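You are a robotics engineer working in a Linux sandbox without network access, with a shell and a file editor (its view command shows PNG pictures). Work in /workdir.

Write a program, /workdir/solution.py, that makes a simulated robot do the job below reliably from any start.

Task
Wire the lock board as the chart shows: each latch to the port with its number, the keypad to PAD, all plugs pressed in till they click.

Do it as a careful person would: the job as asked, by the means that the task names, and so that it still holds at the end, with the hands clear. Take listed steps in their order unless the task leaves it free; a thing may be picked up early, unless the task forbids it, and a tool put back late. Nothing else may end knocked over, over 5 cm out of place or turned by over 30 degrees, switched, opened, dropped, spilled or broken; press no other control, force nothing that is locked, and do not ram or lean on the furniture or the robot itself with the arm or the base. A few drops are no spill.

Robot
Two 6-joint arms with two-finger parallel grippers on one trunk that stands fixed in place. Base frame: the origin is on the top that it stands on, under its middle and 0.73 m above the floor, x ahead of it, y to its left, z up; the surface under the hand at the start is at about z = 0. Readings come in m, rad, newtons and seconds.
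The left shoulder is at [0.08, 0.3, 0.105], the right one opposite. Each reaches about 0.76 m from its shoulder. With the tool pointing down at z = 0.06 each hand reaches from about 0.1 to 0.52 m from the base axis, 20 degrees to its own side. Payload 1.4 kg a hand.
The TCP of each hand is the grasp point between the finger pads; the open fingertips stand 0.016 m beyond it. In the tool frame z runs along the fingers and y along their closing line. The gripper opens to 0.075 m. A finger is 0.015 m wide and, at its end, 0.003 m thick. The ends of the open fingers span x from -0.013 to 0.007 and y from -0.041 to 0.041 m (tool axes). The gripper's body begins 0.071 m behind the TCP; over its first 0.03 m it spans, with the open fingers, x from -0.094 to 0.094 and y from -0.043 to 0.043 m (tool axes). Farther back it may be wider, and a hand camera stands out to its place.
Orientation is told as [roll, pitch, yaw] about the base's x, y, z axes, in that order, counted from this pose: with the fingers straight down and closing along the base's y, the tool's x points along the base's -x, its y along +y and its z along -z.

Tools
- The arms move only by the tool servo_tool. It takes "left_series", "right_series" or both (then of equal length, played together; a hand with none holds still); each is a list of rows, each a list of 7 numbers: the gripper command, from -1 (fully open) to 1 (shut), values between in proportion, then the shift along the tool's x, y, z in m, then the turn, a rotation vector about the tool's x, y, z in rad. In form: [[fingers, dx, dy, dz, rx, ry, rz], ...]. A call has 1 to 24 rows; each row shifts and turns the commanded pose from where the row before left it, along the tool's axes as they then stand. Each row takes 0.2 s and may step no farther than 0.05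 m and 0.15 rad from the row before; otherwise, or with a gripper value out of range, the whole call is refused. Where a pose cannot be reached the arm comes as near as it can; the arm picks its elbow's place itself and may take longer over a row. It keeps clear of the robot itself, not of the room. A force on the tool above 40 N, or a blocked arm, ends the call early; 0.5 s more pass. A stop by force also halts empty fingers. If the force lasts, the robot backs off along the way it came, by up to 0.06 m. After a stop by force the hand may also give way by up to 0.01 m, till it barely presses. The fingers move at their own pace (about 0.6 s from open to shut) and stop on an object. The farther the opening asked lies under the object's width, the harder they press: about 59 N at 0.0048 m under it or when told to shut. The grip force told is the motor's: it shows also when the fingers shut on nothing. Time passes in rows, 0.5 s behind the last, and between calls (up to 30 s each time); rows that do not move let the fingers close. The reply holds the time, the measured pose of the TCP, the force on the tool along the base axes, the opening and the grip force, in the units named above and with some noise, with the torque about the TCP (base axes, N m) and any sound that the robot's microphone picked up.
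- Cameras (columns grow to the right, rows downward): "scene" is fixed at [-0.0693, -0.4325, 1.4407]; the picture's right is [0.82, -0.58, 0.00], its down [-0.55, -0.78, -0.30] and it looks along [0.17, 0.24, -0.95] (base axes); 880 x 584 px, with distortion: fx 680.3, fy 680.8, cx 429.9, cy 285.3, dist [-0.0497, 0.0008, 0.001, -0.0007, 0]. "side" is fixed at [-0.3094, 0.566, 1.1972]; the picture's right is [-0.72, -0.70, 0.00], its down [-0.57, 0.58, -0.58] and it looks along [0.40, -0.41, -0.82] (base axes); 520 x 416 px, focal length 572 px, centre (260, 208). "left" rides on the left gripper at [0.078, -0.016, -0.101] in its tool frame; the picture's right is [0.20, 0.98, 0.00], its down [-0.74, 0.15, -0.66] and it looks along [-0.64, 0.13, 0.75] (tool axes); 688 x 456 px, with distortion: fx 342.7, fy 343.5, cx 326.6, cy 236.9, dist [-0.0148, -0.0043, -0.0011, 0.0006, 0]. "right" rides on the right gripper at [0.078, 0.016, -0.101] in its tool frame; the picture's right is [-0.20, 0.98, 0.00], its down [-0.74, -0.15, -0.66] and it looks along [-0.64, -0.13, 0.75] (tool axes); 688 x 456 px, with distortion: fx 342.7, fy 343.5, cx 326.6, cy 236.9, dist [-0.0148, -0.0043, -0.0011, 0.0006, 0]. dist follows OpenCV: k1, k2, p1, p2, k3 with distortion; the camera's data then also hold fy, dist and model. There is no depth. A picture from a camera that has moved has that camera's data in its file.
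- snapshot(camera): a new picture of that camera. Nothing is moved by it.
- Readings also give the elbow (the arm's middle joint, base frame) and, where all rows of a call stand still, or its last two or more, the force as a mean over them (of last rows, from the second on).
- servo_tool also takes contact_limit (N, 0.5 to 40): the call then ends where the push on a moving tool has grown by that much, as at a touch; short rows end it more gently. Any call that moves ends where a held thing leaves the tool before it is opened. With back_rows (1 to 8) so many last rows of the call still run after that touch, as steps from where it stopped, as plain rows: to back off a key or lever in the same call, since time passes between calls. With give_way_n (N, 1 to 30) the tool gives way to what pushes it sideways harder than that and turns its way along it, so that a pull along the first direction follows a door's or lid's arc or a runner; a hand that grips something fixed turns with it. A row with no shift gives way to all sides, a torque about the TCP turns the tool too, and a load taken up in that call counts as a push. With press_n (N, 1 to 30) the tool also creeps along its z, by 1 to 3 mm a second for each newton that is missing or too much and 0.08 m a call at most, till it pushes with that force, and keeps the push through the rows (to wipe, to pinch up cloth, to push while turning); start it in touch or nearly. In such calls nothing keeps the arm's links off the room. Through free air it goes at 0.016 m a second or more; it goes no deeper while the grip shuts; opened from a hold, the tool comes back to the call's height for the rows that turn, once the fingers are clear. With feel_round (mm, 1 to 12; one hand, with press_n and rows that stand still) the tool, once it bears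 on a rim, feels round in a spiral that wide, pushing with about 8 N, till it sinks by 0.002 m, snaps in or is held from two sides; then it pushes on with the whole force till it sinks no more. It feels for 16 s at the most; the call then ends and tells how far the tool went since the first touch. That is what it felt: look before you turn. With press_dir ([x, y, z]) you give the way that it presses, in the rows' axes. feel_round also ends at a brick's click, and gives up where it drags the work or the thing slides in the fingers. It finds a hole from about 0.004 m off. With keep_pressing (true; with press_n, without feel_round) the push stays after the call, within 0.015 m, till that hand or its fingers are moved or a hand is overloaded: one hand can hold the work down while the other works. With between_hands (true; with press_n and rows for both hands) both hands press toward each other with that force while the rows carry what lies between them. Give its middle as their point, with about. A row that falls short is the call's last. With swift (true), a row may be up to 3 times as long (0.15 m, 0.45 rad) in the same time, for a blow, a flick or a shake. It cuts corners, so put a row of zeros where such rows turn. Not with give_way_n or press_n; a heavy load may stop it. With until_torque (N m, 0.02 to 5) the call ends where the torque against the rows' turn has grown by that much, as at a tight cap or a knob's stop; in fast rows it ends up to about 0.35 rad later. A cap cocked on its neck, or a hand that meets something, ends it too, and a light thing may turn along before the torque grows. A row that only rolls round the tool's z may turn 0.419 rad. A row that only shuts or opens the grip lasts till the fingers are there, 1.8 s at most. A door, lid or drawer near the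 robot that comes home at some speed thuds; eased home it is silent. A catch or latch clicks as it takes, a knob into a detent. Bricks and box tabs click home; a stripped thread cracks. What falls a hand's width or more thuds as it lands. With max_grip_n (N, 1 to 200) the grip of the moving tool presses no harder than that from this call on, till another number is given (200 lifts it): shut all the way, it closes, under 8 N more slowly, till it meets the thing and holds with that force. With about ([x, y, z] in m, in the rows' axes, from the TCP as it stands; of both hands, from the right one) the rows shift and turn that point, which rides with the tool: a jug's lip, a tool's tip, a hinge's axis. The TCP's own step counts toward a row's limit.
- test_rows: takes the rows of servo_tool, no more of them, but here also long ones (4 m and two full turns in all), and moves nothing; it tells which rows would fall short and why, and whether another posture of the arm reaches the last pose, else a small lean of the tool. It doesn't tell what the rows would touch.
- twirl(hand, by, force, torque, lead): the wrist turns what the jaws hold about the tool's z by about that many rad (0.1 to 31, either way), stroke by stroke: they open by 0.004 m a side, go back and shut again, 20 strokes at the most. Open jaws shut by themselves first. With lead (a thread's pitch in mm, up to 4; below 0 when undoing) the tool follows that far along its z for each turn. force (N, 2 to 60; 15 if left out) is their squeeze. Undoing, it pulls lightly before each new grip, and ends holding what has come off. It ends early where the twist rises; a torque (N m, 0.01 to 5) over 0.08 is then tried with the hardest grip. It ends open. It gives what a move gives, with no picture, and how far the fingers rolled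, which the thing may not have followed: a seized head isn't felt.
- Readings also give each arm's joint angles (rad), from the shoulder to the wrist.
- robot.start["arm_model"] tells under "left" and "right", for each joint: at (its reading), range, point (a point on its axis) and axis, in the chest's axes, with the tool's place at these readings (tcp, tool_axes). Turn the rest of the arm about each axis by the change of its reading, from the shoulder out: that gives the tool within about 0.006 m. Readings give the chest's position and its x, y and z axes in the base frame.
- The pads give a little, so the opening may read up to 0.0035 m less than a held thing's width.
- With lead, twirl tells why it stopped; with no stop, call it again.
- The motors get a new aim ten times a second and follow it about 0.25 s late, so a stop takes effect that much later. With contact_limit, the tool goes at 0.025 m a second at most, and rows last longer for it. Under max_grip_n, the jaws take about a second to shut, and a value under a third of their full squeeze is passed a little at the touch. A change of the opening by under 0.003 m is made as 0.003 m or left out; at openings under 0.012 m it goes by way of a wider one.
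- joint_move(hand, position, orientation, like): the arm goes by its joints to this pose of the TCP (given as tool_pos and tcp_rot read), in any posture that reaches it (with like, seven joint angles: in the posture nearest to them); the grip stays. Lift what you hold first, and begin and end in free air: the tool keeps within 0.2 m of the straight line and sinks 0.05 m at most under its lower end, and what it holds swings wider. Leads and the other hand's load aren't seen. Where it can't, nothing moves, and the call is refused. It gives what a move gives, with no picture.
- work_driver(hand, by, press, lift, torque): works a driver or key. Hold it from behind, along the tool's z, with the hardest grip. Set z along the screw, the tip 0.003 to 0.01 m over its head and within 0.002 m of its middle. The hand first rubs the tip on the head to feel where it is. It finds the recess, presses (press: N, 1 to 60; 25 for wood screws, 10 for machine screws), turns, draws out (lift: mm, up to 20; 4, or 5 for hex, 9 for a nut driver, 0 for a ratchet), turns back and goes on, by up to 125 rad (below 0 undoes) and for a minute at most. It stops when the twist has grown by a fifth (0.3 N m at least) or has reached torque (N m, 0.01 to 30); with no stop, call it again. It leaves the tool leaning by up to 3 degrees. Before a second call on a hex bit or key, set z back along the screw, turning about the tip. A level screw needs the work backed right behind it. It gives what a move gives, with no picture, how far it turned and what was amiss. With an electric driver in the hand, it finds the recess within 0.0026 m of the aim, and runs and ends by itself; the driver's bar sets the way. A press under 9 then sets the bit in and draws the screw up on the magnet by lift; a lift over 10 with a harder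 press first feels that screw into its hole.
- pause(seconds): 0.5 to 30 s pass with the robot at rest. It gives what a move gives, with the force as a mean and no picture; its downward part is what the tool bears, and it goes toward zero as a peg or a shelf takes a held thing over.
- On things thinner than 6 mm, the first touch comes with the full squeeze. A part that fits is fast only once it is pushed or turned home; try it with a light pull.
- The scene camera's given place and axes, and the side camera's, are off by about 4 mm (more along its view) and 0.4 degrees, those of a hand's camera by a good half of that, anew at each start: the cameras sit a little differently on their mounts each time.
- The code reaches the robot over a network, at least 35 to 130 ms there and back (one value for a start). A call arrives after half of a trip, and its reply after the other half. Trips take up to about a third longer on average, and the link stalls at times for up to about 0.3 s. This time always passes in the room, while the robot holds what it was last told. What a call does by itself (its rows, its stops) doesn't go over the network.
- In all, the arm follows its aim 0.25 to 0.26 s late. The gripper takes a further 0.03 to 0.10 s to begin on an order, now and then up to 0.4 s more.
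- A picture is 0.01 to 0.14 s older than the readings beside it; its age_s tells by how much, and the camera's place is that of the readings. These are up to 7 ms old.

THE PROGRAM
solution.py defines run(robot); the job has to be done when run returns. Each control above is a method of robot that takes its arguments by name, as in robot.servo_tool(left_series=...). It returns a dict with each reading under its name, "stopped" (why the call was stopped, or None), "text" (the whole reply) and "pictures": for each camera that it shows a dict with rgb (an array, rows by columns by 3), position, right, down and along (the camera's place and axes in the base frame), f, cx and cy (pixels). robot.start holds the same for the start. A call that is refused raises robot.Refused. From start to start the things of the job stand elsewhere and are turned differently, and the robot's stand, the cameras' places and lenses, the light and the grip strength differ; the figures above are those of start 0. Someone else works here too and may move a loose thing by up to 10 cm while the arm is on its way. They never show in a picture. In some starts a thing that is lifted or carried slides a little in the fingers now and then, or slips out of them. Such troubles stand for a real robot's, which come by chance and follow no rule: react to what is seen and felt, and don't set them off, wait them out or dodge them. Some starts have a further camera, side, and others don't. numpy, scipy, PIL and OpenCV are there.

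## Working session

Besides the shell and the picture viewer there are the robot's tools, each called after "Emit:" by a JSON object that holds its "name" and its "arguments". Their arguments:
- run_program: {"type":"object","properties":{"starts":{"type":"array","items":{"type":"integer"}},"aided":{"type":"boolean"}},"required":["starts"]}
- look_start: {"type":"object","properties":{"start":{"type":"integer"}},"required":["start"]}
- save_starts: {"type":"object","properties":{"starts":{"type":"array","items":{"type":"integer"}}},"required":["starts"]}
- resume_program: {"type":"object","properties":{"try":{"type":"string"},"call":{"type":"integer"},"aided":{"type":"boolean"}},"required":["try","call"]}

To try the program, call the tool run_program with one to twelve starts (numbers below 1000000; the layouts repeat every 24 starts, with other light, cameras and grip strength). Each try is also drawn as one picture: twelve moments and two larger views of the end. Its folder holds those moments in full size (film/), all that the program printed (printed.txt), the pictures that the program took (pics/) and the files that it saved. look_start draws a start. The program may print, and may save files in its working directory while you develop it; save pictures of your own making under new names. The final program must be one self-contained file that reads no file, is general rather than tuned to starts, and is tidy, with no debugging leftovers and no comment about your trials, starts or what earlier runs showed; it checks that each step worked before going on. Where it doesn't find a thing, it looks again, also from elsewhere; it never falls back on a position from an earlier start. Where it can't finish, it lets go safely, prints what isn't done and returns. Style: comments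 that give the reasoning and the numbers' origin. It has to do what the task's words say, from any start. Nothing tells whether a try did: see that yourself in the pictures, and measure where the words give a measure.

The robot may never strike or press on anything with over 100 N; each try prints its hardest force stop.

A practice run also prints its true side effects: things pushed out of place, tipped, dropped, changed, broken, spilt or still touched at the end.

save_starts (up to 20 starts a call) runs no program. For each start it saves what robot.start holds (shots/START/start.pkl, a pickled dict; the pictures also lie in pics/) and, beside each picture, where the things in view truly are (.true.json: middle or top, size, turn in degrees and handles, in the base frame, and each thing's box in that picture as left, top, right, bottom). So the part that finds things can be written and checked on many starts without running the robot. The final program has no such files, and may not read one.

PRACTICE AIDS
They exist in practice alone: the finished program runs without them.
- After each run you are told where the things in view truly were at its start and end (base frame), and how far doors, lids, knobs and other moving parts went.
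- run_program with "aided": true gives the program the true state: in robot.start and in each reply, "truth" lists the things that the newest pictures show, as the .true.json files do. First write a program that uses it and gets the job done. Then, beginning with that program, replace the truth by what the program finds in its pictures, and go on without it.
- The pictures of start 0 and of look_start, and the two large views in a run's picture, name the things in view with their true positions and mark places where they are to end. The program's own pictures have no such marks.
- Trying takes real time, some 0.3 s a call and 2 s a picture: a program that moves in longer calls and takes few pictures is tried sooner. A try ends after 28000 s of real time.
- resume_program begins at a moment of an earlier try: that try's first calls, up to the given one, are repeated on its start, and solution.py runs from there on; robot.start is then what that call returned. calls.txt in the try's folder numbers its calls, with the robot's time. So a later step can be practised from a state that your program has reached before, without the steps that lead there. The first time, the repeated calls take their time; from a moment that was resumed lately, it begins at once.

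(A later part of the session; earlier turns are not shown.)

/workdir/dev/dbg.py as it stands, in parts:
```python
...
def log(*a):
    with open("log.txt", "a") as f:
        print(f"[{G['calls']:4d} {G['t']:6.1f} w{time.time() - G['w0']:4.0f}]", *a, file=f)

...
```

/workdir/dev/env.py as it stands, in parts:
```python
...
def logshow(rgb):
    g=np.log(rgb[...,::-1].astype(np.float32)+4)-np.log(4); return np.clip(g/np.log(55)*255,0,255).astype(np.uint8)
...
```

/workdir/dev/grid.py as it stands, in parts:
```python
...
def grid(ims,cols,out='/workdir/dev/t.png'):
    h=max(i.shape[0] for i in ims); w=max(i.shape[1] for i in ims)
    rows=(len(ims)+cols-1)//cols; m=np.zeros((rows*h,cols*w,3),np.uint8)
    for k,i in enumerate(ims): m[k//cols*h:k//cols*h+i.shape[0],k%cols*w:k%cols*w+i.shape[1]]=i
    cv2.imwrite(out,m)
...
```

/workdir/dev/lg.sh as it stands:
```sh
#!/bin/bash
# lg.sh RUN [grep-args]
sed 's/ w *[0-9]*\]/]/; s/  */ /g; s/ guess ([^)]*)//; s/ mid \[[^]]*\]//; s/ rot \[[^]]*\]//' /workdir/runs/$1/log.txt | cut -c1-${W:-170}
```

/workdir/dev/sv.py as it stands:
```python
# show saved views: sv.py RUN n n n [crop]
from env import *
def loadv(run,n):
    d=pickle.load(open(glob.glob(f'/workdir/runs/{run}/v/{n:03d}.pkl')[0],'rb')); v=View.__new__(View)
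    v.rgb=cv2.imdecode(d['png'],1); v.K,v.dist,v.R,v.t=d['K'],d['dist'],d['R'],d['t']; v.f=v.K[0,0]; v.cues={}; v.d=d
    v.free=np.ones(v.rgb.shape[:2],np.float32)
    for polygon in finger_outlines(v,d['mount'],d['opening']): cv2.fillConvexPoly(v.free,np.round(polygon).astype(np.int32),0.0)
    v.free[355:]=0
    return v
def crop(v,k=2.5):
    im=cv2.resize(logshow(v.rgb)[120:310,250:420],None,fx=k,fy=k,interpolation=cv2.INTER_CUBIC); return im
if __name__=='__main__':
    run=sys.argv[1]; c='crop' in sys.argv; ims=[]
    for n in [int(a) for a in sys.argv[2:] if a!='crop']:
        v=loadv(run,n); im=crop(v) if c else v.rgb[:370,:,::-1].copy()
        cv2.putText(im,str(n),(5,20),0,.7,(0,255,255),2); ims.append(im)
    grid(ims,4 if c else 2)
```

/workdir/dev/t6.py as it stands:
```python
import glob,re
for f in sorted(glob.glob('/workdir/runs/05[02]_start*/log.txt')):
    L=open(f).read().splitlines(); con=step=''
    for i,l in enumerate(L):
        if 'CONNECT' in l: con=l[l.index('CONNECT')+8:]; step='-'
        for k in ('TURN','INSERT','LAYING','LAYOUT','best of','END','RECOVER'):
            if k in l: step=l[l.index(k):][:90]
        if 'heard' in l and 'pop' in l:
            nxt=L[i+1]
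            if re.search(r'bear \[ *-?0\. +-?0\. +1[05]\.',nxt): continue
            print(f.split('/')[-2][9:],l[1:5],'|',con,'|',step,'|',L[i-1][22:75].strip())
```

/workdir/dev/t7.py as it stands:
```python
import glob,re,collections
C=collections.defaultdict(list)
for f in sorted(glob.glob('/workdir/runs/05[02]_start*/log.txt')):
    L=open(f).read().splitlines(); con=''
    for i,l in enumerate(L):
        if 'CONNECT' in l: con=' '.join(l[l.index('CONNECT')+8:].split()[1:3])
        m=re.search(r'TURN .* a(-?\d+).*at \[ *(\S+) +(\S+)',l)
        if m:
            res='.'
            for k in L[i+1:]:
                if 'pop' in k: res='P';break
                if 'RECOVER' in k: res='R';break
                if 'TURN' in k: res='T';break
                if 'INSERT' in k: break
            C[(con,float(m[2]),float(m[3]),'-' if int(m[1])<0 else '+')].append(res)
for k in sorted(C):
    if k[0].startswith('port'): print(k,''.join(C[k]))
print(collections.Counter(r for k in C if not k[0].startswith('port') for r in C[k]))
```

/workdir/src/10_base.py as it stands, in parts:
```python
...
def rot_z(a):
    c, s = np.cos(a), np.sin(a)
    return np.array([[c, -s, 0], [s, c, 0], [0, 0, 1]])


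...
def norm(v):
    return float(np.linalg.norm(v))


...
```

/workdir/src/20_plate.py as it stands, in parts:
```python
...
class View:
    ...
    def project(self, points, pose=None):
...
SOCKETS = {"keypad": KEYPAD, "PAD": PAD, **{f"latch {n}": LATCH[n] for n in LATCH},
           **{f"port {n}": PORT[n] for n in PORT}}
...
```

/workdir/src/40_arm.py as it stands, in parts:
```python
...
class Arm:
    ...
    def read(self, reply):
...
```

```bash
cd /workdir; for r in 132 133 134 135 136 137 138 139 140 141 142 143; do echo "== $r"; W=150 dev/lg.sh 056_start$r | grep "RECOVER\|!! .*stopped s\|pop\|RAISED\|LAYOUT\|SWEEP\|CONNECT press\|thud" | sed 's/<run_path>.Setback: //; s/np.float64//g' | cut -c1-110; done; python3 - <<'EOF'
import re
s=open('/workdir/dev/t6.py').read().replace('05[02]','056'); exec(s)
s=open('/workdir/dev/t7.py').read().replace('05[02]','056'); exec(s)
EOF
```

```text
== 132
[ 58 111.4] RECOVER the plug can't be taken as it lies
[ 65 125.7] LAYOUT keypad
[ 76 149.9] !! servo_tool heard pop stopped None
[ 108 201.1] RECOVER the plug can't be pushed in as it is held
[ 115 208.5] LAYOUT keypad
[ 126 232.5] !! servo_tool heard pop stopped None
[ 156 281.8] RECOVER the plug can't be pushed in as it is held
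[ 369 619.1] RECOVER something holds the left hand back
[ 380 635.0] LAYOUT latch 5
[ 392 668.1] !! servo_tool heard pop stopped None
[ 445 748.0] SWEEP?
[ 809 1429.9] RAISED {}
== 133
[ 315 517.3] SWEEP?
[ 327 532.4] SWEEP?
[ 688 1155.7] RAISED {'port 5': (2.8)}
[ 688 1155.7] === CONNECT press port 5
[ 709 1180.4] RAISED {'port 5': (2.1)}
[ 709 1180.4] === CONNECT press port 5
[ 720 1194.2] !! servo_tool heard pop stopped None
[ 724 1200.2] SWEEP?
[ 739 1217.1] SWEEP?
[ 751 1232.3] SWEEP?
[ 763 1248.9] RECOVER the plug does not click into port 5
[ 789 1285.6] SWEEP?
[ 805 1306.8] RAISED {'keypad': (1.5), 'port 5': (2.3)}
[ 805 1306.8] === CONNECT press keypad
[ 820 1324.4] === CONNECT press port 5
[ 831 1341.2] !! servo_tool heard pop stopped None
[ 838 1348.9] SWEEP?
[ 854 1369.5] RAISED {}
== 134
[ 604 1013.5] RAISED {}
== 135
[ 68 126.0] RECOVER the fingers hold no plug by its body
[ 508 843.0] !! servo_tool heard pop stopped None
[ 573 950.9] RAISED {'keypad': (1.8)}
[ 585 982.3] LAYOUT latch 2
[ 597 1026.0] !! servo_tool heard pop stopped None
[ 618 1058.6] SWEEP?
[ 624 1066.6] !! servo_tool heard None stopped stopped in row 6 (left hand): the force on the tool passed its 
[ 631 1073.5] SWEEP?
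[ 637 1081.6] !! servo_tool heard None stopped stopped in row 6 (left hand): the force on the tool passed its 
[ 642 1087.8] RECOVER the plug does not click into latch 2
[ 825 1383.3] RECOVER the plug can't be pushed in as it is held
[ 884 1503.8] !! servo_tool heard pop stopped None
[ 914 1552.4] RAISED {'keypad': (2.8)}
[ 928 1589.7] LAYOUT latch 6
[ 941 1634.8] !! servo_tool heard pop stopped None
[1019 1768.0] !! servo_tool heard pop stopped None
[1060 1819.0] RAISED {'keypad': (1.9)}
[1064 1828.4] LAYOUT latch 5
[1076 1863.3] !! servo_tool heard pop stopped None
[1154 1972.6] RAISED {'keypad': (2.7), 'latch 1': (1.4), 'port 1': (1.3)}
[1154 1972.6] === CONNECT press keypad
[1169 1990.6] === CONNECT press latch 1
[1184 2009.8] === CONNECT press port 1
[1205 2036.7] RAISED {}
== 136
[ 336 576.4] SWEEP?
[ 348 592.6] SWEEP?
[ 358 607.4] RECOVER the plug does not click into port 5
[ 376 644.7] RECOVER the plug is no longer where it was
[ 384 658.8] LAYOUT latch 5
[ 395 704.7] !! servo_tool heard pop stopped None
[ 415 740.1] LAYOUT latch 5
[ 426 782.0] !! servo_tool heard pop stopped None
[ 438 805.1] !! servo_tool heard snap stopped stopped in row 6 (right hand): the force on the tool passed its 
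[ 460 840.4] RECOVER the plug can't be pushed in as it is held
[ 509 907.3] !! servo_tool heard None stopped stopped in row 4 (left hand): the held thing left the tool; the 
[ 510 908.1] RECOVER the left arm was stopped: stopped in row 4 (left hand): the held thing left the tool; the
[ 590 1001.3] RECOVER the plug can't be pushed in as it is held
[ 597 1012.8] LAYOUT latch 5
[ 609 1060.1] !! servo_tool heard pop stopped None
[ 695 1175.6] RECOVER the plug can't be pushed in as it is held
[ 874 1489.3] !! servo_tool heard snap stopped stopped in row 6 (right hand): the force on the tool passed its
[1132 1884.6] RAISED {'latch 3': (1.5), 'latch 5': (1.9)}
[1132 1884.6] === CONNECT press latch 3
[1148 1904.6] === CONNECT press latch 5
[1157 1914.7] RECOVER the fingers hold no plug by its body
[1166 1925.0] RAISED {'latch 5': (2.9)}
[1166 1925.0] === CONNECT press latch 5
[1175 1938.1] RECOVER the fingers hold no plug by its body
[1184 1951.8] RAISED {'keypad': (1.6), 'latch 5': (2.1)}
[1184 1951.8] === CONNECT press keypad
[1199 1972.4] === CONNECT press latch 5
[1211 1990.6] !! servo_tool heard pop stopped None
[1215 1992.9] SWEEP?
[1238 2025.8] RAISED {}
== 137
[ 337 567.1] SWEEP?
[ 343 575.6] !! servo_tool heard snap stopped stopped in row 6 (right hand): the force on the tool passed its 
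[ 598 1051.2] RECOVER the plug can't be pushed in as it is held
[ 655 1133.5] RAISED {'port 4': (1.2)}
[ 655 1133.5] === CONNECT press port 4
[ 677 1156.3] RAISED {'port 4': (1.4)}
[ 677 1156.3] === CONNECT press port 4
[ 701 1186.4] RAISED {'keypad': (2.0)}
[ 701 1186.4] === CONNECT press keypad
[ 725 1218.7] RAISED {'keypad': (1.2), 'port 3': (2.1)}
[ 725 1218.7] === CONNECT press keypad
[ 741 1241.5] === CONNECT press port 3
[ 768 1282.3] RAISED {'port 3': (3.0)}
[ 768 1282.3] === CONNECT press port 3
[ 780 1297.0] !! servo_tool heard pop stopped None
[ 784 1299.5] SWEEP?
[ 796 1314.3] SWEEP?
[ 819 1352.1] RAISED {'port 3': (2.4)}
[ 819 1352.1] === CONNECT press port 3
[ 830 1365.4] !! servo_tool heard pop stopped None
[ 840 1373.9] SWEEP?
[ 858 1400.7] RAISED {'port 4': (1.5)}
[ 858 1400.7] === CONNECT press port 4
[ 881 1429.3] RAISED {'keypad': (1.7)}
[ 881 1429.3] === CONNECT press keypad
[ 892 1447.3] !! servo_tool heard pop stopped None
[ 896 1449.7] SWEEP?
[ 908 1464.5] SWEEP?
[ 920 1479.3] SWEEP?
[ 930 1493.3] RECOVER the plug does not click into keypad
[ 950 1523.0] LAYOUT PAD
[ 962 1548.6] !! servo_tool heard pop stopped None
[ 969 1561.8] SWEEP?
[ 981 1576.5] SWEEP?
[1016 1622.2] RECOVER the plug can't be pushed in as it is held
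[1027 1638.2] LAYOUT keypad
[1040 1669.6] !! servo_tool heard pop stopped None
[1047 1684.8] SWEEP?
[1057 1697.8] LAYOUT keypad
[1069 1726.1] !! servo_tool heard pop stopped None
[1077 1742.7] SWEEP?
[1102 1776.4] SWEEP?
[1127 1810.0] SWEEP?
[1137 1823.5] RECOVER the plug does not click into keypad
[1161 1873.6] SWEEP?
[1186 1907.3] SWEEP?
[1211 1940.6] SWEEP?
[1234 1973.7] RECOVER the plug does not click into keypad
[1250 1996.1] RECOVER the plug is no longer where it was
[1266 2026.5] RECOVER the plug is no longer where it was
[1311 2111.5] SWEEP?
[1327 2132.4] SWEEP?
[1351 2177.2] RECOVER the left arm was stopped: out of reach
[1362 2205.6] RECOVER the left arm was stopped: out of reach
[1373 2234.8] RECOVER the left arm was stopped: out of reach
[1376 2237.9] LAYOUT keypad
[1387 2261.9] !! servo_tool heard pop stopped None
[1394 2275.2] SWEEP?
[1452 2353.5] RAISED {}
== 138
[ 101 173.3] SWEEP?
[ 159 292.0] LAYOUT latch 3
[ 170 329.8] !! servo_tool heard pop stopped None
[ 401 711.3] !! servo_tool heard snap stopped stopped in row 6 (right hand): the force on the tool passed its 
[ 677 1171.7] RAISED {'port 4': (1.5)}
[ 677 1171.7] === CONNECT press port 4
[ 698 1197.5] RAISED {}
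== 139
[ 70 126.2] !! servo_tool heard None stopped stopped in row 3 (left hand): the force on the tool passed its li
[ 71 126.9] RECOVER the left arm was stopped: stopped in row 3 (left hand): the force on the tool passed its l
[ 313 515.8] !! servo_tool heard None stopped stopped in row 1 (left hand): the force on the tool passed its l
[ 314 516.5] RECOVER the left arm was stopped: stopped in row 1 (left hand): the force on the tool passed its 
[ 372 633.6] SWEEP?
[ 397 666.0] SWEEP?
[ 420 698.2] RECOVER the plug does not click into latch 2
[ 466 797.9] !! servo_tool heard snap stopped stopped in row 6 (right hand): the force on the tool passed its 
[ 709 1191.6] RECOVER the plug is no longer where it was
[ 732 1223.8] RECOVER the plug can't be pushed in as it is held
[ 759 1285.4] RECOVER the fingers hold no plug by its body
[ 790 1337.3] RECOVER the plug can't be pushed in as it is held
[ 918 1571.3] RAISED {'keypad': (1.6), 'port 2': (3.6), 'port 6': (1.2)}
[ 918 1571.3] === CONNECT press keypad
[ 935 1590.9] === CONNECT press port 2
[ 951 1610.3] === CONNECT press port 6
[ 975 1636.4] RAISED {'port 2': (2.6)}
[ 975 1636.4] === CONNECT press port 2
[ 987 1651.0] !! servo_tool heard pop stopped None
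[ 994 1657.3] SWEEP?
[1019 1691.8] SWEEP?
[1044 1725.7] SWEEP?
[1067 1758.6] RECOVER the plug does not click into port 2
[1111 1811.9] SWEEP?
[1128 1832.6] SWEEP?
[1153 1867.0] RECOVER the plug has turned in the fingers
[1192 1916.4] SWEEP?
[1217 1950.5] SWEEP?
[1242 1984.2] SWEEP?
[1265 2014.6] RAISED {'port 2': (2.3)}
[1265 2014.6] === CONNECT press port 2
[1277 2029.4] !! servo_tool heard pop stopped None
[1281 2032.7] SWEEP?
[1306 2066.6] SWEEP?
[1331 2100.4] SWEEP?
[1349 2125.7] RECOVER the plug does not click into port 2
[1356 2134.2] LAYOUT latch 2
[1368 2172.6] !! servo_tool heard pop stopped None
[1430 2260.6] SWEEP?
[1445 2280.7] SWEEP?
[1462 2302.8] RAISED {'port 2': (1.6)}
== 140
[ 475 834.0] RECOVER the plug can't be pushed in as it is held
[ 486 848.1] LAYOUT latch 6
[ 498 888.0] !! servo_tool heard pop stopped None
[ 634 1102.5] !! servo_tool heard None stopped stopped in row 4 (left hand): the held thing left the tool; the
[ 635 1103.3] RECOVER the left arm was stopped: stopped in row 4 (left hand): the held thing left the tool; th
[ 642 1113.3] LAYOUT latch 1
[ 655 1149.2] !! servo_tool heard pop stopped None
[ 669 1176.2] !! servo_tool heard snap stopped stopped in row 6 (left hand): the force on the tool passed its 
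[ 686 1203.2] RECOVER the fingers hold no plug by its body
[ 689 1206.6] LAYOUT latch 1
[ 700 1234.1] !! servo_tool heard pop stopped None
[ 731 1278.7] SWEEP?
[ 800 1366.3] RAISED {}
== 141
[ 112 184.1] SWEEP?
[ 137 218.7] SWEEP?
[ 160 253.0] RECOVER the plug does not click into PAD
[ 194 301.5] RECOVER the plug can't be pushed in as it is held
[ 213 334.7] !! servo_tool heard None stopped stopped in row 1 (left hand): the force on the tool passed its l
[ 214 335.4] RECOVER the left arm was stopped: stopped in row 1 (left hand): the force on the tool passed its 
[ 217 339.0] LAYOUT keypad
[ 228 358.3] !! servo_tool heard pop stopped None
[ 288 444.9] SWEEP?
[ 345 559.7] LAYOUT latch 3
[ 357 595.6] !! servo_tool heard pop stopped None
[ 559 954.2] !! servo_tool heard None stopped stopped in row 4 (left hand): the held thing left the tool; the 
[ 560 955.0] RECOVER the left arm was stopped: stopped in row 4 (left hand): the held thing left the tool; the
[ 568 967.0] LAYOUT latch 2
[ 580 1012.2] !! servo_tool heard pop stopped None
[ 742 1297.2] !! servo_tool heard snap stopped stopped in row 6 (left hand): the force on the tool passed its 
[ 943 1583.8] RAISED {'latch 1': (1.5)}
[ 943 1583.8] === CONNECT press latch 1
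[ 965 1612.0] RAISED {}
== 142
[ 29 53.6] RECOVER the plug can't be pushed in as it is held
[ 364 600.0] RECOVER the plug is no longer where it was
[ 661 1071.7] !! servo_tool heard None stopped stopped in row 2 (left hand): the force on the tool passed its 
[ 662 1072.5] RECOVER the left arm was stopped: stopped in row 2 (left hand): the force on the tool passed its
[ 669 1082.5] LAYOUT latch 1
[ 680 1127.0] !! servo_tool heard pop stopped None
[ 751 1227.0] RAISED {'port 2': (1.4)}
[ 751 1227.0] === CONNECT press port 2
[ 773 1253.7] RAISED {'port 6': (1.5)}
[ 773 1253.7] === CONNECT press port 6
[ 794 1278.4] RAISED {'port 6': (2.5)}
[ 794 1278.4] === CONNECT press port 6
[ 805 1292.1] !! servo_tool heard pop stopped None
[ 812 1297.9] SWEEP?
[ 828 1317.1] RAISED {}
== 143
[ 585 1011.0] RAISED {}
135  508 | red latch 6 port 6 | best of 4: 10.3 r[-148.  -211.5   13.6] hd-121 tl87 y0.0 q0.91 left [-144.6 -205.9   20.9] | best of 4: 10.3 r[-148.  -211.5   13.6] hd-121 tl87 y
135  884 | red latch 1 port 1 | TURN (x-8.2 y-0.3 z8.0 a-93) -> -5 at [ 79.5 202.   18. ] way [ 0. -1.  0.] tilts [41.2  0 | held (x8.7 y-0.2 z17.2 a1) q0.87 guess (x7.1 y-0.3
135 1019 | red port 1 latch 1 | TURN (x5.2 y-0.4 z6.6 a78 n) -> 25 at [ 88. 180.  18.] way [-1.  0.  0.] tilts [-26.4 -20. | TURN (x5.2 y-0.4 z6.6 a78 n) -> 25 at [ 88. 180.  18.
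('port 1', 44.5, 202.0, '-') .
('port 1', 79.5, 202.0, '+') ...
('port 1', 79.5, 202.0, '-') T.
('port 1', 88.0, 180.0, '+') P....R..
('port 2', -80.5, -202.0, '+') .
('port 2', -35.5, -202.0, '+') .
('port 2', -32.0, -132.0, '+') .
('port 2', -32.0, -132.0, '-') .
('port 2', -4.0, -132.0, '+') ..
('port 2', -0.5, -202.0, '+') ....R..
('port 2', 76.0, -132.0, '+') .
('port 2', 79.5, -202.0, '+') .
('port 2', 88.0, -180.0, '+') ...
('port 3', -115.5, 202.0, '+') ......
('port 3', -112.0, 132.0, '+') ..
('port 3', -84.0, 132.0, '+') .
('port 3', -80.5, 202.0, '+') .
('port 3', -80.0, 70.0, '+') .
('port 3', -25.0, 70.0, '-') .
('port 4', -104.0, -40.0, '-') .
('port 4', -84.0, -132.0, '+') ....
('port 4', -84.0, -132.0, '-') .T.
('port 4', -80.5, -202.0, '+') ...
('port 4', -35.5, -202.0, '+') ..
('port 5', -115.5, 202.0, '+') ............
('port 5', -112.0, 132.0, '+') R.
('port 5', -80.5, 202.0, '+') .
('port 5', -80.0, -70.0, '+') R.
('port 5', -25.0, -70.0, '+') T
('port 5', 25.0, -70.0, '+') R
('port 6', -112.0, -132.0, '+') .
('port 6', -104.0, -40.0, '-') ..
('port 6', -80.5, -202.0, '+') .........
('port 6', -80.0, -70.0, '+') .
('port 6', -80.0, -70.0, '-') T
Counter({'.': 100, 'R': 3, 'P': 1})
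```

```bash
cd /workdir; ls runs/056_start132 | grep -v "^cp" | tr '\n' ' '; ls runs/056_start132/film | tr '\n' ' '; ls runs/056_start132/pics | tail -5; python3 -c "
from PIL import Image; import glob
for f in glob.glob('/workdir/runs/056_start132/film/*')[-4:]+['/workdir/runs/056_start132/film.png']:
    try: print(f, Image.open(f).size)
    except Exception as e: print(f)"
```

```text
calls.txt film film.png log.txt pics printed.txt solution.py v 00_0s.png 01_31s.png 02_82s.png 03_155s.png 04_233s.png 05_328s.png 06_471s.png 07_658s.png 08_875s.png 09_1104s.png 10_1262s.png 11_1433s.png 856_left.png
863_left.json
863_left.png
865_left.json
865_left.png
/workdir/runs/056_start132/film/02_82s.png (640, 400)
/workdir/runs/056_start132/film/03_155s.png (640, 400)
/workdir/runs/056_start132/film/10_1262s.png (640, 400)
/workdir/runs/056_start132/film/01_31s.png (640, 400)
/workdir/runs/056_start132/film.png (1280, 1000)
```

```bash
cd /workdir; for r in 133 135 136 137 139; do echo "== $r"; W=150 dev/lg.sh 056_start$r | grep -B1 "rise keypad\|RAISED\|press keypad" | grep "rise keypad\|RAISED\|press keypad" | sed 's/np.float64//g' | cut -c1-80 | tr '\n' ';' | cut -c1-2200; echo; done; echo; tail -32 runs/056_start139/log.txt | cut -c1-140
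```

```text
== 133
[ 684 1151.3] rise keypad: 0.66 w5.9 [];[ 686 1153.5] rise keypad: -0.19 w5.7 [];[ 688 1155.7] RAISED {'port 5': (2.8)};[ 705 1175.2] rise keypad: -0.31 w3.4 [];[ 707 1178.3] rise keypad: 1.88 w7.0 [];[ 709 1180.4] RAISED {'port 5': (2.1)};[ 801 1301.3] rise keypad: 1.82 w6.0 [];[ 803 1304.6] rise keypad: 1.29 w7.1 [];[ 805 1306.8] RAISED {'keypad': (1.5), 'port 5': (2.3)};[ 805 1306.8] === CONNECT press keypad;[ 850 1364.8] rise keypad: 0.96 w4.6 [];[ 852 1367.0] rise keypad: -0.48 w3.4 [];[ 854 1369.5] RAISED {};

== 135
[ 559 929.4] rise keypad: 1.60 w2.7 [];[ 561 932.3] rise keypad: 2.78 w4.6 [];[ 571 945.4] rise keypad: 0.51 w2.6 [];[ 573 950.9] RAISED {'keypad': (1.8)};[ 900 1533.0] rise keypad: 2.16 w5.9 [];[ 902 1536.3] rise keypad: 2.63 w6.0 [];[ 908 1544.2] rise keypad: 2.73 w2.7 [];[ 910 1546.3] rise keypad: 3.62 w6.6 [];[ 914 1552.4] RAISED {'keypad': (2.8)};[1048 1800.7] rise keypad: 1.88 w2.4 [];[1050 1803.6] rise keypad: 3.20 w3.9 [];[1054 1808.7] rise keypad: 1.03 w2.3 [];[1060 1819.0] rise keypad: 0.48 w1.6 [];[1060 1819.0] RAISED {'keypad': (1.9)};[1150 1969.2] rise keypad: 2.89 w6.5 [];[1154 1972.6] RAISED {'keypad': (2.7), 'latch 1': (1.4), 'port 1': (1.3)};[1154 1972.6] === CONNECT press keypad;[1201 2031.7] rise keypad: 0.19 w2.5 [];[1203 2034.6] rise keypad: 1.63 w3.6 [];[1205 2036.7] RAISED {};

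== 136
[1128 1879.9] rise keypad: -0.34 w6.2 [];[1130 1882.8] rise keypad: 0.18 w5.9 [];[1132 1884.6] rise keypad: 1.97 w1.7 [];[1132 1884.6] RAISED {'latch 3': (1.5), 'latch 5': (1.9)};[1162 1920.0] rise keypad: 0.03 w5.3 [];[1164 1922.2] rise keypad: 2.61 w3.5 [];[1166 1925.0] rise keypad: 1.17 w2.7 [];[1166 1925.0] RAISED {'latch 5': (2.9)};[1180 1946.7] rise keypad: 1.23 w4.6 [];[1182 1949.0] rise keypad: 2.27 w4.0 [];[1184 1951.8] rise keypad: 1.44 w3.4 [];[1184 1951.8] RAISED {'keypad': (1.6), 'latch 5': (2.1)};[1184 1951.8] === CONNECT press keypad;[1234 2020.0] rise keypad: 0.34 w3.0 [];[1236 2023.2] rise keypad: 0.20 w8.1 [];[1238 2025.8] RAISED {};

== 137
[ 651 1127.6] rise keypad: -0.44 w5.6 [];[ 653 1131.0] rise keypad: 0.04 w7.1 [];[ 655 1133.5] RAISED {'port 4': (1.2)};[ 673 1153.4] rise keypad: 0.81 w7.3 [];[ 677 1156.3] RAISED {'port 4': (1.4)};[ 695 1177.5] rise keypad: 4.54 w5.7 [];[ 697 1180.9] rise keypad: -0.16 w6.2 [];[ 701 1186.4] RAISED {'keypad': (2.0)};[ 701 1186.4] === CONNECT press keypad;[ 721 1213.3] rise keypad: 1.07 w1.9 [];[ 723 1215.7] rise keypad: 1.45 w3.6 [];[ 725 1218.7] RAISED {'keypad': (1.2), 'port 3': (2.1)};[ 725 1218.7] === CONNECT press keypad;[ 758 1261.7] rise keypad: 1.77 w3.1 [];[ 760 1264.3] rise keypad: 0.39 w1.9 [];[ 764 1273.3] rise keypad: 0.57 w7.6 [];[ 768 1282.3] RAISED {'port 3': (3.0)};[ 809 1331.5] rise keypad: 2.09 w2.8 [];[ 811 1334.2] rise keypad: 0.66 w2.7 [];[ 815 1343.3] rise keypad: 0.39 w8.0 [];[ 819 1352.1] RAISED {'port 3': (2.4)};[ 852 1389.4] rise keypad: 1.40 w2.9 [];[ 854 1392.3] rise keypad: 0.47 w2.5 [];[ 856 1396.3] rise keypad: -0.33 w0.5 [];[ 858 1400.7] RAISED {'port 4': (1.5)};[ 875 1420.9] rise keypad: 4.52 w2.9 [];[ 877 1423.7] rise keypad: 0.26 w1.9 [];[ 879 1425.7] rise keypad: 0.58 w4.4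 [];[ 881 1429.3] RAISED {'keypad': (1.7)};[ 881 1429.3] === CONNECT press keypad;[1452 2353.5] rise keypad: 0.32 w6.8 [];[1452 2353.5] RAISED {};

== 139
[ 914 1568.0] rise keypad: 1.70 w6.5 [];[ 918 1571.3] RAISED {'keypad': (1.6), 'port 2': (3.6), 'port 6': (1.2)};[ 918 1571.3] === CONNECT press keypad;[ 969 1631.0] rise keypad: 0.59 w7.0 [];[ 975 1636.4] RAISED {'port 2': (2.6)};[1263 2012.7] rise keypad: 0.02 w6.6 [];[1265 2014.6] RAISED {'port 2': (2.3)};[1458 2297.0] rise keypad: 0.18 w5.0 [];[1460 2299.9] rise keypad: 0.85 w6.2 [];[1462 2302.8] RAISED {'port 2': (1.6)};


[1458 2297.0 w4339]   v445 left [-151.1  -29.6  157.9] f120 t-16 r0 marks 18 d[ 0.  -0.4 -0. ] 
[1458 2297.0 w4340]     rise keypad: 0.18 w5.0 []
[1458 2297.0 w4340]     rise PAD: -1.29 w5.6 []
[1458 2297.0 w4340]     rise port 3: -0.04 w8.4 []
[1458 2297.0 w4340]     rise port 5: 1.18 w5.4 []
[1458 2297.0 w4340]     rise latch 4: -0.20 w9.3 []
[1458 2297.0 w4340]     rise port 4: 0.37 w3.9 []
[1458 2297.0 w4340]     rise latch 6: -0.73 w9.4 []
[1458 2297.0 w4340]     rise port 6: 0.23 w6.2 []
[1458 2297.0 w4340]     rise port 1: 0.84 w7.4 []
[1458 2297.0 w4340]     rise latch 2: -0.49 w6.7 []
[1458 2297.0 w4340]     rise port 2: 2.64 w4.1 []
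[1460 2299.9 w4342]   v446 left [-215.6  -92.8  151.7] f-179 t-15 r1 marks 18 d[ 0.1 -0.3 -0.1] 
[1460 2299.9 w4342]     rise keypad: 0.85 w6.2 []
[1460 2299.9 w4342]     rise PAD: -0.27 w6.2 []
[1460 2299.9 w4342]     rise latch 3: -0.23 w7.0 []
[1460 2299.9 w4342]     rise latch 5: -0.05 w8.3 []
[1460 2299.9 w4342]     rise port 5: -0.14 w1.8 []
[1460 2299.9 w4342]     rise latch 4: -0.13 w4.0 []
[1460 2299.9 w4342]     rise port 4: -0.29 w3.3 []
[1460 2299.9 w4342]     rise latch 6: 0.08 w10.1 []
[1460 2299.9 w4342]     rise port 6: 0.18 w6.0 []
[1460 2299.9 w4342]     rise port 1: 0.44 w1.9 []
[1460 2299.9 w4342]     rise latch 2: -0.53 w4.0 []
[1460 2299.9 w4342]     rise port 2: -0.05 w2.3 []
[1462 2302.8 w4345]   v447 left [-42.5  94.  167.1] f-149 t-29 r0 marks 4 d[-0.1 -1.3  0.4] 
[1462 2302.8 w4345]     rise latch 3: -0.29 w18.6 []
[1462 2302.8 w4345]     rise latch 5: 0.44 w23.0 []
[1462 2302.8 w4345]     rise latch 1: -0.19 w13.4 []
[1462 2302.8 w4345]     rise port 1: -0.24 w14.2 []
[1462 2302.8 w4345]   RAISED {'port 2': np.float64(1.6)}
[1463 2305.6 w4346] END seated ['keypad', 'PAD', 'latch 3', 'port 3', 'latch 5', 'port 5', 'latch 4', 'port 4', 'latch 6', 'port 6', 'latch 
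```

```bash
cd /workdir/dev; cat > t9.py <<'EOF'
# zoom on sockets in saved views, with the home outline drawn: t9.py RUN:socket:n,n ...
from sv import *
ims=[]
for a in sys.argv[1:]:
    run,sock,ns=a.split(':'); sock=sock.replace('_',' '); x,y=SOCKETS[sock]
    for n in map(int,ns.split(',')):
        v=loadv(run,n); o,yaw=v.d['plate']; p=o+rot_z(yaw)@[x/1000,y/1000,0.012]
        c=v.project(p[None])[0]; r=max(20,int(0.03*v.f/norm(p-v.t))); k=150/r
        M=np.float32([[k,0,150-k*c[0]],[0,k,150-k*c[1]]])
        im=cv2.warpAffine(logshow(v.rgb),M,(300,300),flags=cv2.INTER_CUBIC)
        for z,col in((0,(0,255,0)),(0.026,(0,255,255))):
            u=v.project((p+[0,0,z-0.012])[None])[0]*k+150-k*c; cv2.circle(im,tuple(map(int,u)),2,col,-1)
        cv2.putText(im,f'{run[9:]} {sock} {n}',(5,16),0,.5,(0,0,0),1); ims.append(im)
grid(ims,5)
EOF
grep -B12 "rise keypad: 4.5" ../runs/056_start137/log.txt | grep " v[0-9]* " | cut -c1-100; grep -B12 "rise keypad: [23]\." ../runs/056_start135/log.txt | grep " v[0-9]* " | cut -c1-100;  grep -B12 "rise keypad: [12]\." ../runs/056_start136/log.txt | grep " v[0-9]* " | cut -c1-100; sed -n '/^class Shape/,/^def /p' ../src/30_plug.py | head -40; sed -n '/^def fit_plug/,/^def refine_plug/p' ../src/30_plug.py
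```

```text
[ 679 1159.0 w2233]   v189 left [ 28.1 -36.4  93.6] f-150 t-15 r-0 marks 5 d[-0.4 -0.4 -0.6] 
[ 681 1160.8 w2236]   v190 left [ 34.4 -32.2  59.7] f-150 t-15 r-0 marks 5 d[ 0.3 -0.2  1.1] 
[ 695 1177.5 w2265]   v191 left [-170.9  -79.6  149.7] f-180 t-15 r-0 marks 19 d[0.3 0.  0.3] 
[ 860 1403.3 w2609]   v237 left [ 24.7 -37.7  94.8] f-150 t-15 r-0 marks 5 d[ 0.2 -0.5  0. ] 
[ 862 1405.1 w2611]   v238 left [ 34.  -31.6  54.4] f-150 t-15 r0 marks 5 d[-0.2 -0.1  0.2] 
[ 875 1420.9 w2637]   v239 left [-173.   -83.5  151.4] f180 t-15 r-0 marks 20 d[ 0.3 -0.  -0.1] 
[ 559  929.4 w1991]   v152 left [-152.7  -37.4  146.9] f120 t-15 r0 marks 21 d[-0.2 -0.8  0.3] 
[ 561  932.3 w1994]   v153 left [-214.7 -101.4  145.4] f-179 t-15 r1 marks 21 d[ 0.2  0.9 -0.1] 
[ 889 1515.9 w2978]   v249 left [ 63.1 163.   87.9] f-60 t-2 r0 marks 3 d[-0.3  0.9  0.9] 
[ 891 1519.0 w2986]   v250 left [ 64.7 161.9  55.9] f-60 t-1 r-0 marks 3 d[-0.2  0.1  0.7] TIP [ 69.
[ 893 1522.1 w2994]   v251 left [ 57.1 158.3  53.2] f-60 t0 r0 marks 0 d[0. 0. 0.] TIP [ 61.9 149.8 
[ 900 1533.0 w3009]   v252 left [-163.3 -105.1  149.8] f-150 t-15 r0 marks 16 d[0.  1.  0.3] 
[ 902 1536.3 w3012]   v253 left [-210.6  -77.7  147.7] f150 t-15 r0 marks 18 d[ 0.7  0.3 -0.1] 
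[ 908 1544.2 w3020]   v256 left [-70.7  10.9 150.6] f120 t-15 r0 marks 16 d[ 0.1 -0.8  0.3] 
[ 910 1546.3 w3022]   v257 left [-149.2   22.5  164.7] f150 t-30 r0 marks 17 d[-0.1 -0.6  0.5] 
[1048 1800.7 w3381]   v298 left [-153.1  -35.2  149.6] f120 t-15 r-0 marks 18 d[0.6 0.1 0.2] 
[1050 1803.6 w3384]   v299 left [-215.7 -100.9  148.5] f180 t-15 r1 marks 19 d[0.1 0.4 0.1] 
[1137 1951.9 w3587]   v329 left [-16.  -32.1  48.1] f-165 t-33 r-0 marks 5 d[ 0.   0.3 -0.1] TIP [ -
[1139 1954.9 w3594]   v330 left [-19.1 -31.9  50. ] f-165 t-33 r0 marks 5 d[0.1 0.5 0.7] TIP [ -4.4 
[1141 1958.0 w3600]   v331 left [-16.1 -32.2  48.3] f-165 t-33 r0 marks 5 d[ 0.1  0.1 -0.4] TIP [ -1
[1143 1961.0 w3607]   v332 left [-15.9 -32.1  47.9] f-165 t-33 r0 marks 5 d[-0.1  0.3 -0.1] TIP [ -1
[1150 1969.2 w3617]   v333 left [-174.2  -78.   148.7] f-180 t-14 r1 marks 20 d[0.7 0.5 0.1] 
[1132 1884.6 w3552]   v294 left [-125.7  194.2  148.8] f120 t-15 r-0 marks 10 d[0.3 0.2 0.6] 
[1164 1922.2 w3598]   v300 left [-171.8   21.1  159. ] f90 t-30 r0 marks 6 d[-0.6 -1.1 -1.5] 
[1166 1925.0 w3601]   v301 left [-86.  251.2 164.9] f120 t-30 r-0 marks 11 d[ 0.4 -0.3  1.5] 
[1168 1930.5 w3604]   v302 left [-109.1  134.9   89.3] f-120 t-15 r1 marks 0 d[0. 0. 0.] 
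[1170 1932.2 w3606]   v303 left [-101.6  141.3   59.9] f-120 t-15 r-0 marks 0 d[0. 0. 0.] 
[1180 1946.7 w3622]   v304 left [-190.5   27.6  161.3] f120 t-30 r0 marks 16 d[ 0.1  0.2 -1. ] 
[1182 1949.0 w3624]   v305 left [-174.    22.1  159.5] f89 t-30 r-0 marks 7 d[-0.2 -1.4 -1.4] 
[1184 1951.8 w3626]   v306 left [-84.2 251.  166.7] f120 t-30 r0 marks 14 d[ 0.5 -0.8  1.2] 
def fit_plug(view, kind, pose_of, x0, spread, start=None, also=lambda pose: []):
    """Fit pose_of(x) to the plug's outline; `also` adds misfits in units of their noise.

    Also gives the share of the outline that agrees.
    """
    x = np.r_[x0 if start is None else start, SHRINK[0]]
    for reach in (4, 2.5, 1.5):
        points, pixels, normals, sought = plug_edges(view, kind, pose_of(x[:-1]), reach)
        if len(points) < 12:
            return x[:-1], 0.0

        def off_edges(x):
            return ((view.project(placed(points, pose_of(x[:-1]))) - pixels) * normals).sum(1) - x[-1]

        # Neighbouring points err alike, so it takes nine of them to make one measurement.
        scale = 0.3 * reach
        x = robust_fit(lambda x: np.r_[off_edges(x), np.repeat(also(pose_of(x[:-1])), 9) * scale],
                       np.r_[x0, SHRINK[0]], np.r_[spread, SHRINK[1]] / 3, scale, x, 3)
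    return x[:-1], np.exp(-0.5 * (off_edges(x) / 0.7) ** 2).sum() / sought


def cover(view, kind, axes, places):
    """For many poses at once: coloured less uncoloured area under the plug, in square pixels."""
    half, mask = SHAPE[kind].half, view.colour(kind)
    to_camera = np.einsum("nij,ni->nj", axes, view.t - places)
    far = np.linalg.norm(to_camera, axis=1, keepdims=True)
    to_camera /= far
    grid = np.array([[1, a, b] for a in (-0.75, -0.25, 0.25, 0.75) for b in (-0.75, -0.25, 0.25, 0.75)])
    points, areas = [], []
    for k in range(3):                          # the three faces that are turned to the camera
        points.append(np.roll(grid, k, 1) * half * np.where(np.arange(3) == k, np.sign(to_camera), 1)[:, None])
        areas.append(np.abs(to_camera[:, k:k + 1]) * np.full(16, half.prod() / half[k] / 4))
    # Strain relief and cord count double, the nose against the colour: they tell the ends apart.
    z = np.array([-16, -19, -22, -26, -30, 17, 20]) / 1000
    area = 2 * np.array([22, 19, 16, 13, 13, -8, -8]) * 1e-6
    end_on = np.abs(to_camera[:, 2:])
    side_on = np.sqrt(1 - end_on ** 2)
    points.append(np.broadcast_to(z[:, None] * UP, (len(axes), len(z), 3)))
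    areas.append(area * side_on * ((np.abs(z) - half[2]) * side_on > half[0] * end_on))
    world = np.concatenate(points, 1) @ axes.transpose(0, 2, 1) + places[:, None]
    return (view.sample(mask, world) * np.hstack(areas)).sum(1) * (view.f / far[:, 0]) ** 2


class Held:
    """A plug between the pads: its place in the tool frame, and its nose's angle from the fingers'
    direction toward the camera's side. `across` tells that the pads span its wider side."""

    def __init__(self, kind, across, place, angle):
        self.kind, self.across, self.place, self.angle = kind, across, np.array(place, float), angle
        self.pose = rot_y(angle) @ rot_z(0 if across else np.pi / 2), self.place
        self.tip = placed(SHAPE[kind].tip * UP, self.pose)

    def at(self, place, angle):
        return Held(self.kind, self.across, place, angle)


def fit_held(view, guess, shift, turn):
    """The fit's quality and the plug, within that shift and turn of the guess; the view is in tool axes."""
    def pose_of(x):
        return guess.at(x[:3], x[3]).pose

    x0, steps = np.r_[guess.place * [1, 0, 1], guess.angle], np.linspace(-1, 1, 11)
    grid = x0 + np.array([[a * shift, 0, b * shift, c * turn] for c in steps for a in steps for b in steps])
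    axes = Rotation.from_euler("y", grid[:, 3]).as_matrix()
    score = cover(view, guess.kind, axes, grid[:, :3]).reshape(len(steps), -1)
    starts = grid.reshape(len(steps), -1, 4)
    x, quality = max((fit_plug(view, guess.kind, pose_of, x0, [shift, 0.0006, shift, turn], start[k])
                      for start, k in zip(starts, score.argmax(1))), key=lambda fit: fit[1])
    return quality, guess.at(x[:3], x[3])


def attitudes():
    """Axes for every way a plug may stand, nose down first; its body is all but square."""
    return np.array([rot_z(2 * np.pi * k / n) @ rot_y(np.pi - np.radians(tilt)) @ rot_z(np.radians(roll))
                     for tilt, n in ((0, 1), (18, 6), (36, 12), (54, 16), (72, 20), (90, 24), (112, 16))
                     for k in range(n) for roll in (0, 30, 60)])


ATTITUDES = attitudes()
FLAT = np.array([lying(0, 0, yaw, 0)[0] for yaw in np.arange(32) * np.pi / 16])


class Plug:
    """A plug as seen: its pose, the share of its outline that agreed, and the level of the ground under it."""

    def __init__(self, kind, pose, quality=1.0, ground=0.0):
        self.kind, self.axes, self.place, self.quality, self.ground = kind, pose[0], pose[1], quality, ground
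        self.pose, self.nose = pose, pose[0][:, 2]
        self.flat = abs(self.nose[2]) < 0.15


def lowest(kind, pose):
    return placed(np.vstack([SHAPE[kind].body, SHAPE[kind].nose]), pose)[:, 2].min()


def refine_plug(view, kind, pose, flat, ground):
```

```bash
cd /workdir/dev; python3 t9.py 056_start137:keypad:191,192,239,240,241 056_start135:keypad:152,153,252,253,257 056_start135:keypad:333 056_start136:keypad:300,305,306 056_start139:port_2:445,446,447; ls ../runs/056_start135/v | tail -3;  ls ../runs/056_start139/v | tail -3
```

```text
342.pkl
343.pkl
344.pkl
445.pkl
446.pkl
447.pkl
```

View /workdir/dev/t.png

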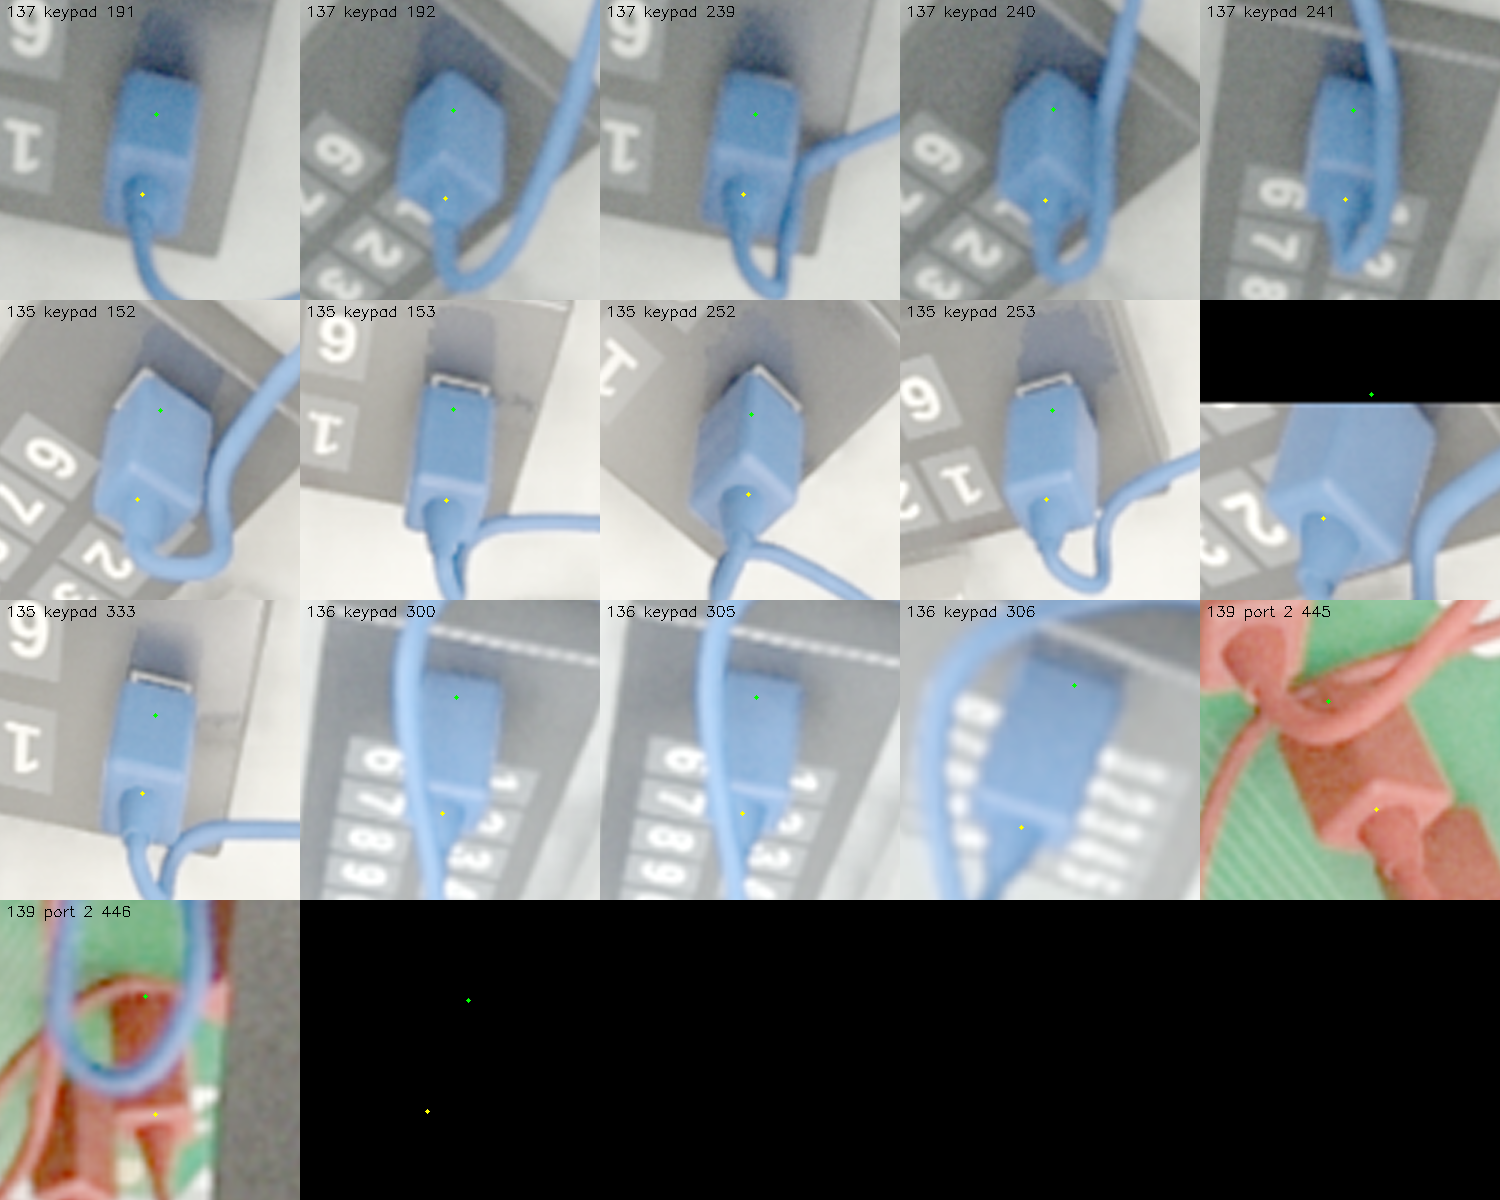

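```bash
cd /workdir; for r in 132 135 136 137 139 140 141 142; do echo "== $r"; python3 - $r <<'EOF'
import sys,re
L=open(f'/workdir/runs/056_start{sys.argv[1]}/log.txt').read().splitlines()
for i,l in enumerate(L):
    if "can't be pushed in as it is held" in l:
        j=max(k for k in range(i) if 'CONNECT' in L[k])
        out=[L[j][22:].replace('=== CONNECT ','')]
        for k in L[j:i]:
            if 'TURN' in k: out.append(re.sub(r'\s+',' ',k[k.index('TURN'):k.index('way')]))
            m=re.search(r'held (\(.*?\)) (q\S+)',k)
            if m: out.append(m[1]+m[2])
        print(l[1:5],' '.join(out)[:700])
EOF
done
```

```text
== 132
 108 = CONNECT blue PAD keypad (x2.4 y-0.0 z6.0 a75 n)q0.82
 156 = CONNECT blue PAD keypad (x3.1 y-0.0 z6.9 a71 n)q0.86
== 135
 825 = CONNECT red latch 1 port 1 (x-6.3 y-0.3 z7.2 a-98)q0.92
== 136
 460 = CONNECT red port 5 latch 5 (x14.8 y0.0 z5.4 a105)q0.94
 590 = CONNECT red port 5 latch 5 (x2.9 y0.0 z7.4 a84)q0.90 TURN (x2.9 y0.0 z7.4 a84) -> 25 at [ 25. -70. 18.]  (x2.9 y0.1 z7.3 a85)q0.85 (x5.2 y0.4 z5.5 a98)q0.63 (x3.0 y-0.0 z7.8 a81)q0.00 (x0.5 y0.2 z-3.2 a124)q0.55 (x2.0 y0.0 z7.0 a61)q0.00 (x0.9 y0.2 z-3.2 a123)q0.61 (x0.3 y0.0 z-3.4 a117)q0.50 (x0.6 y-0.1 z-6.9 a131)q0.59 (x0.5 y0.0 z-3.6 a117)q0.47 (x1.7 y-0.1 z-8.2 a132)q0.54 (x0.1 y0.0 z-3.2 a117)q0.49 (x0.4 y0.0 z-3.7 a117)q0.51 (x0.3 y0.1 z-3.3 a117)q0.47 (x1.3 y-0.1 z-7.7 a131)q0.53 (x1.9 y-0.2 z-1.4 a99)q0.24 (x1.4 y-0.1 z-1.6 a103)q0.30 (x0.1 y0.1 z-2.9 a118)q0.45 (x0.2 y0.0 z-6.4 a131)q0.53 (x-0.3 y0.0 z-2.5 a123)q0.16 (x-0.2 y0.1 z-4.3 a117)q0.55 (x-0.2 y0.0 z-4.3 a117)q0.53 (x6.2
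 695 = CONNECT red port 5 latch 5 (x9.2 y0.2 z12.9 a81)q0.72 TURN (x9.2 y0.2 z12.9 a81) -> 25 at [-80. -70. 18.]  (x9.7 y0.2 z12.3 a82)q0.82 (x9.7 y0.3 z7.3 a109)q0.74 (x10.6 y0.6 z7.1 a105)q0.33 (x10.3 y0.2 z2.1 a128)q0.77 (x11.0 y0.5 z4.0 a120)q0.23 (x6.6 y0.2 z5.3 a135)q0.24 (x10.3 y0.2 z1.2 a132)q0.89 (x9.8 y0.4 z3.2 a137)q0.46 (x9.9 y0.4 z3.2 a137)q0.46 (x10.4 y0.1 z0.9 a133)q0.86 (x10.7 y0.6 z3.4 a132)q0.26 (x8.8 y0.3 z4.1 a138)q0.26 (x10.3 y0.2 z1.0 a133)q0.86 (x9.8 y0.2 z1.7 a133)q0.61 (x9.3 y0.3 z2.6 a133)q0.62
== 137
 598 = CONNECT red port 1 latch 1 (x3.1 y-0.5 z23.2 a58)q0.73
1016 = CONNECT blue PAD keypad (x-8.3 y-0.2 z10.0 a-67 n)q0.58 (x-7.8 y-0.0 z9.2 a-67 n)q0.51 TURN (x-8.3 y-0.2 z10.0 a-67 n) -> 15 at [-104. -40. 18.]  (x-9.8 y-0.4 z11.9 a-70 n)q0.67 (x-7.8 y-0.3 z18.8 a-56 n)q0.62 (x5.7 y-0.1 z18.7 a-33 n)q0.42 (x8.5 y-0.2 z18.7 a-19 n)q0.56
== 139
 732 = CONNECT red latch 1 port 1 (x-1.2 y0.2 z19.0 a84)q0.86
 790 = CONNECT red latch 1 port 1 (x4.2 y0.3 z18.7 a93)q0.51 (x3.5 y0.3 z19.8 a90)q0.51 (x3.5 y0.2 z20.0 a90)q0.54 (x3.2 y0.3 z20.4 a89)q0.54
== 140
 475 = CONNECT red port 6 latch 6 (x1.5 y0.4 z21.1 a72)q0.80
== 141
 194 = CONNECT blue PAD keypad (x7.1 y0.0 z12.8 a80 n)q0.69 TURN (x7.1 y0.0 z12.8 a80 n) -> 25 at [-80. 70. 18.]  (x6.4 y0.4 z14.1 a82 n)q0.63 (x3.7 y0.2 z18.7 a62 n)q0.80 (x-0.3 y0.2 z21.9 a52 n)q0.81
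== 142
  29 = CONNECT blue keypad PAD (x-0.6 y-0.0 z21.7 a47)q0.88 TURN (x-0.6 y-0.0 z21.7 a47) -> 25 at [ -80.5 -202. 18. ]  (x-1.0 y0.0 z22.3 a48)q0.93
```

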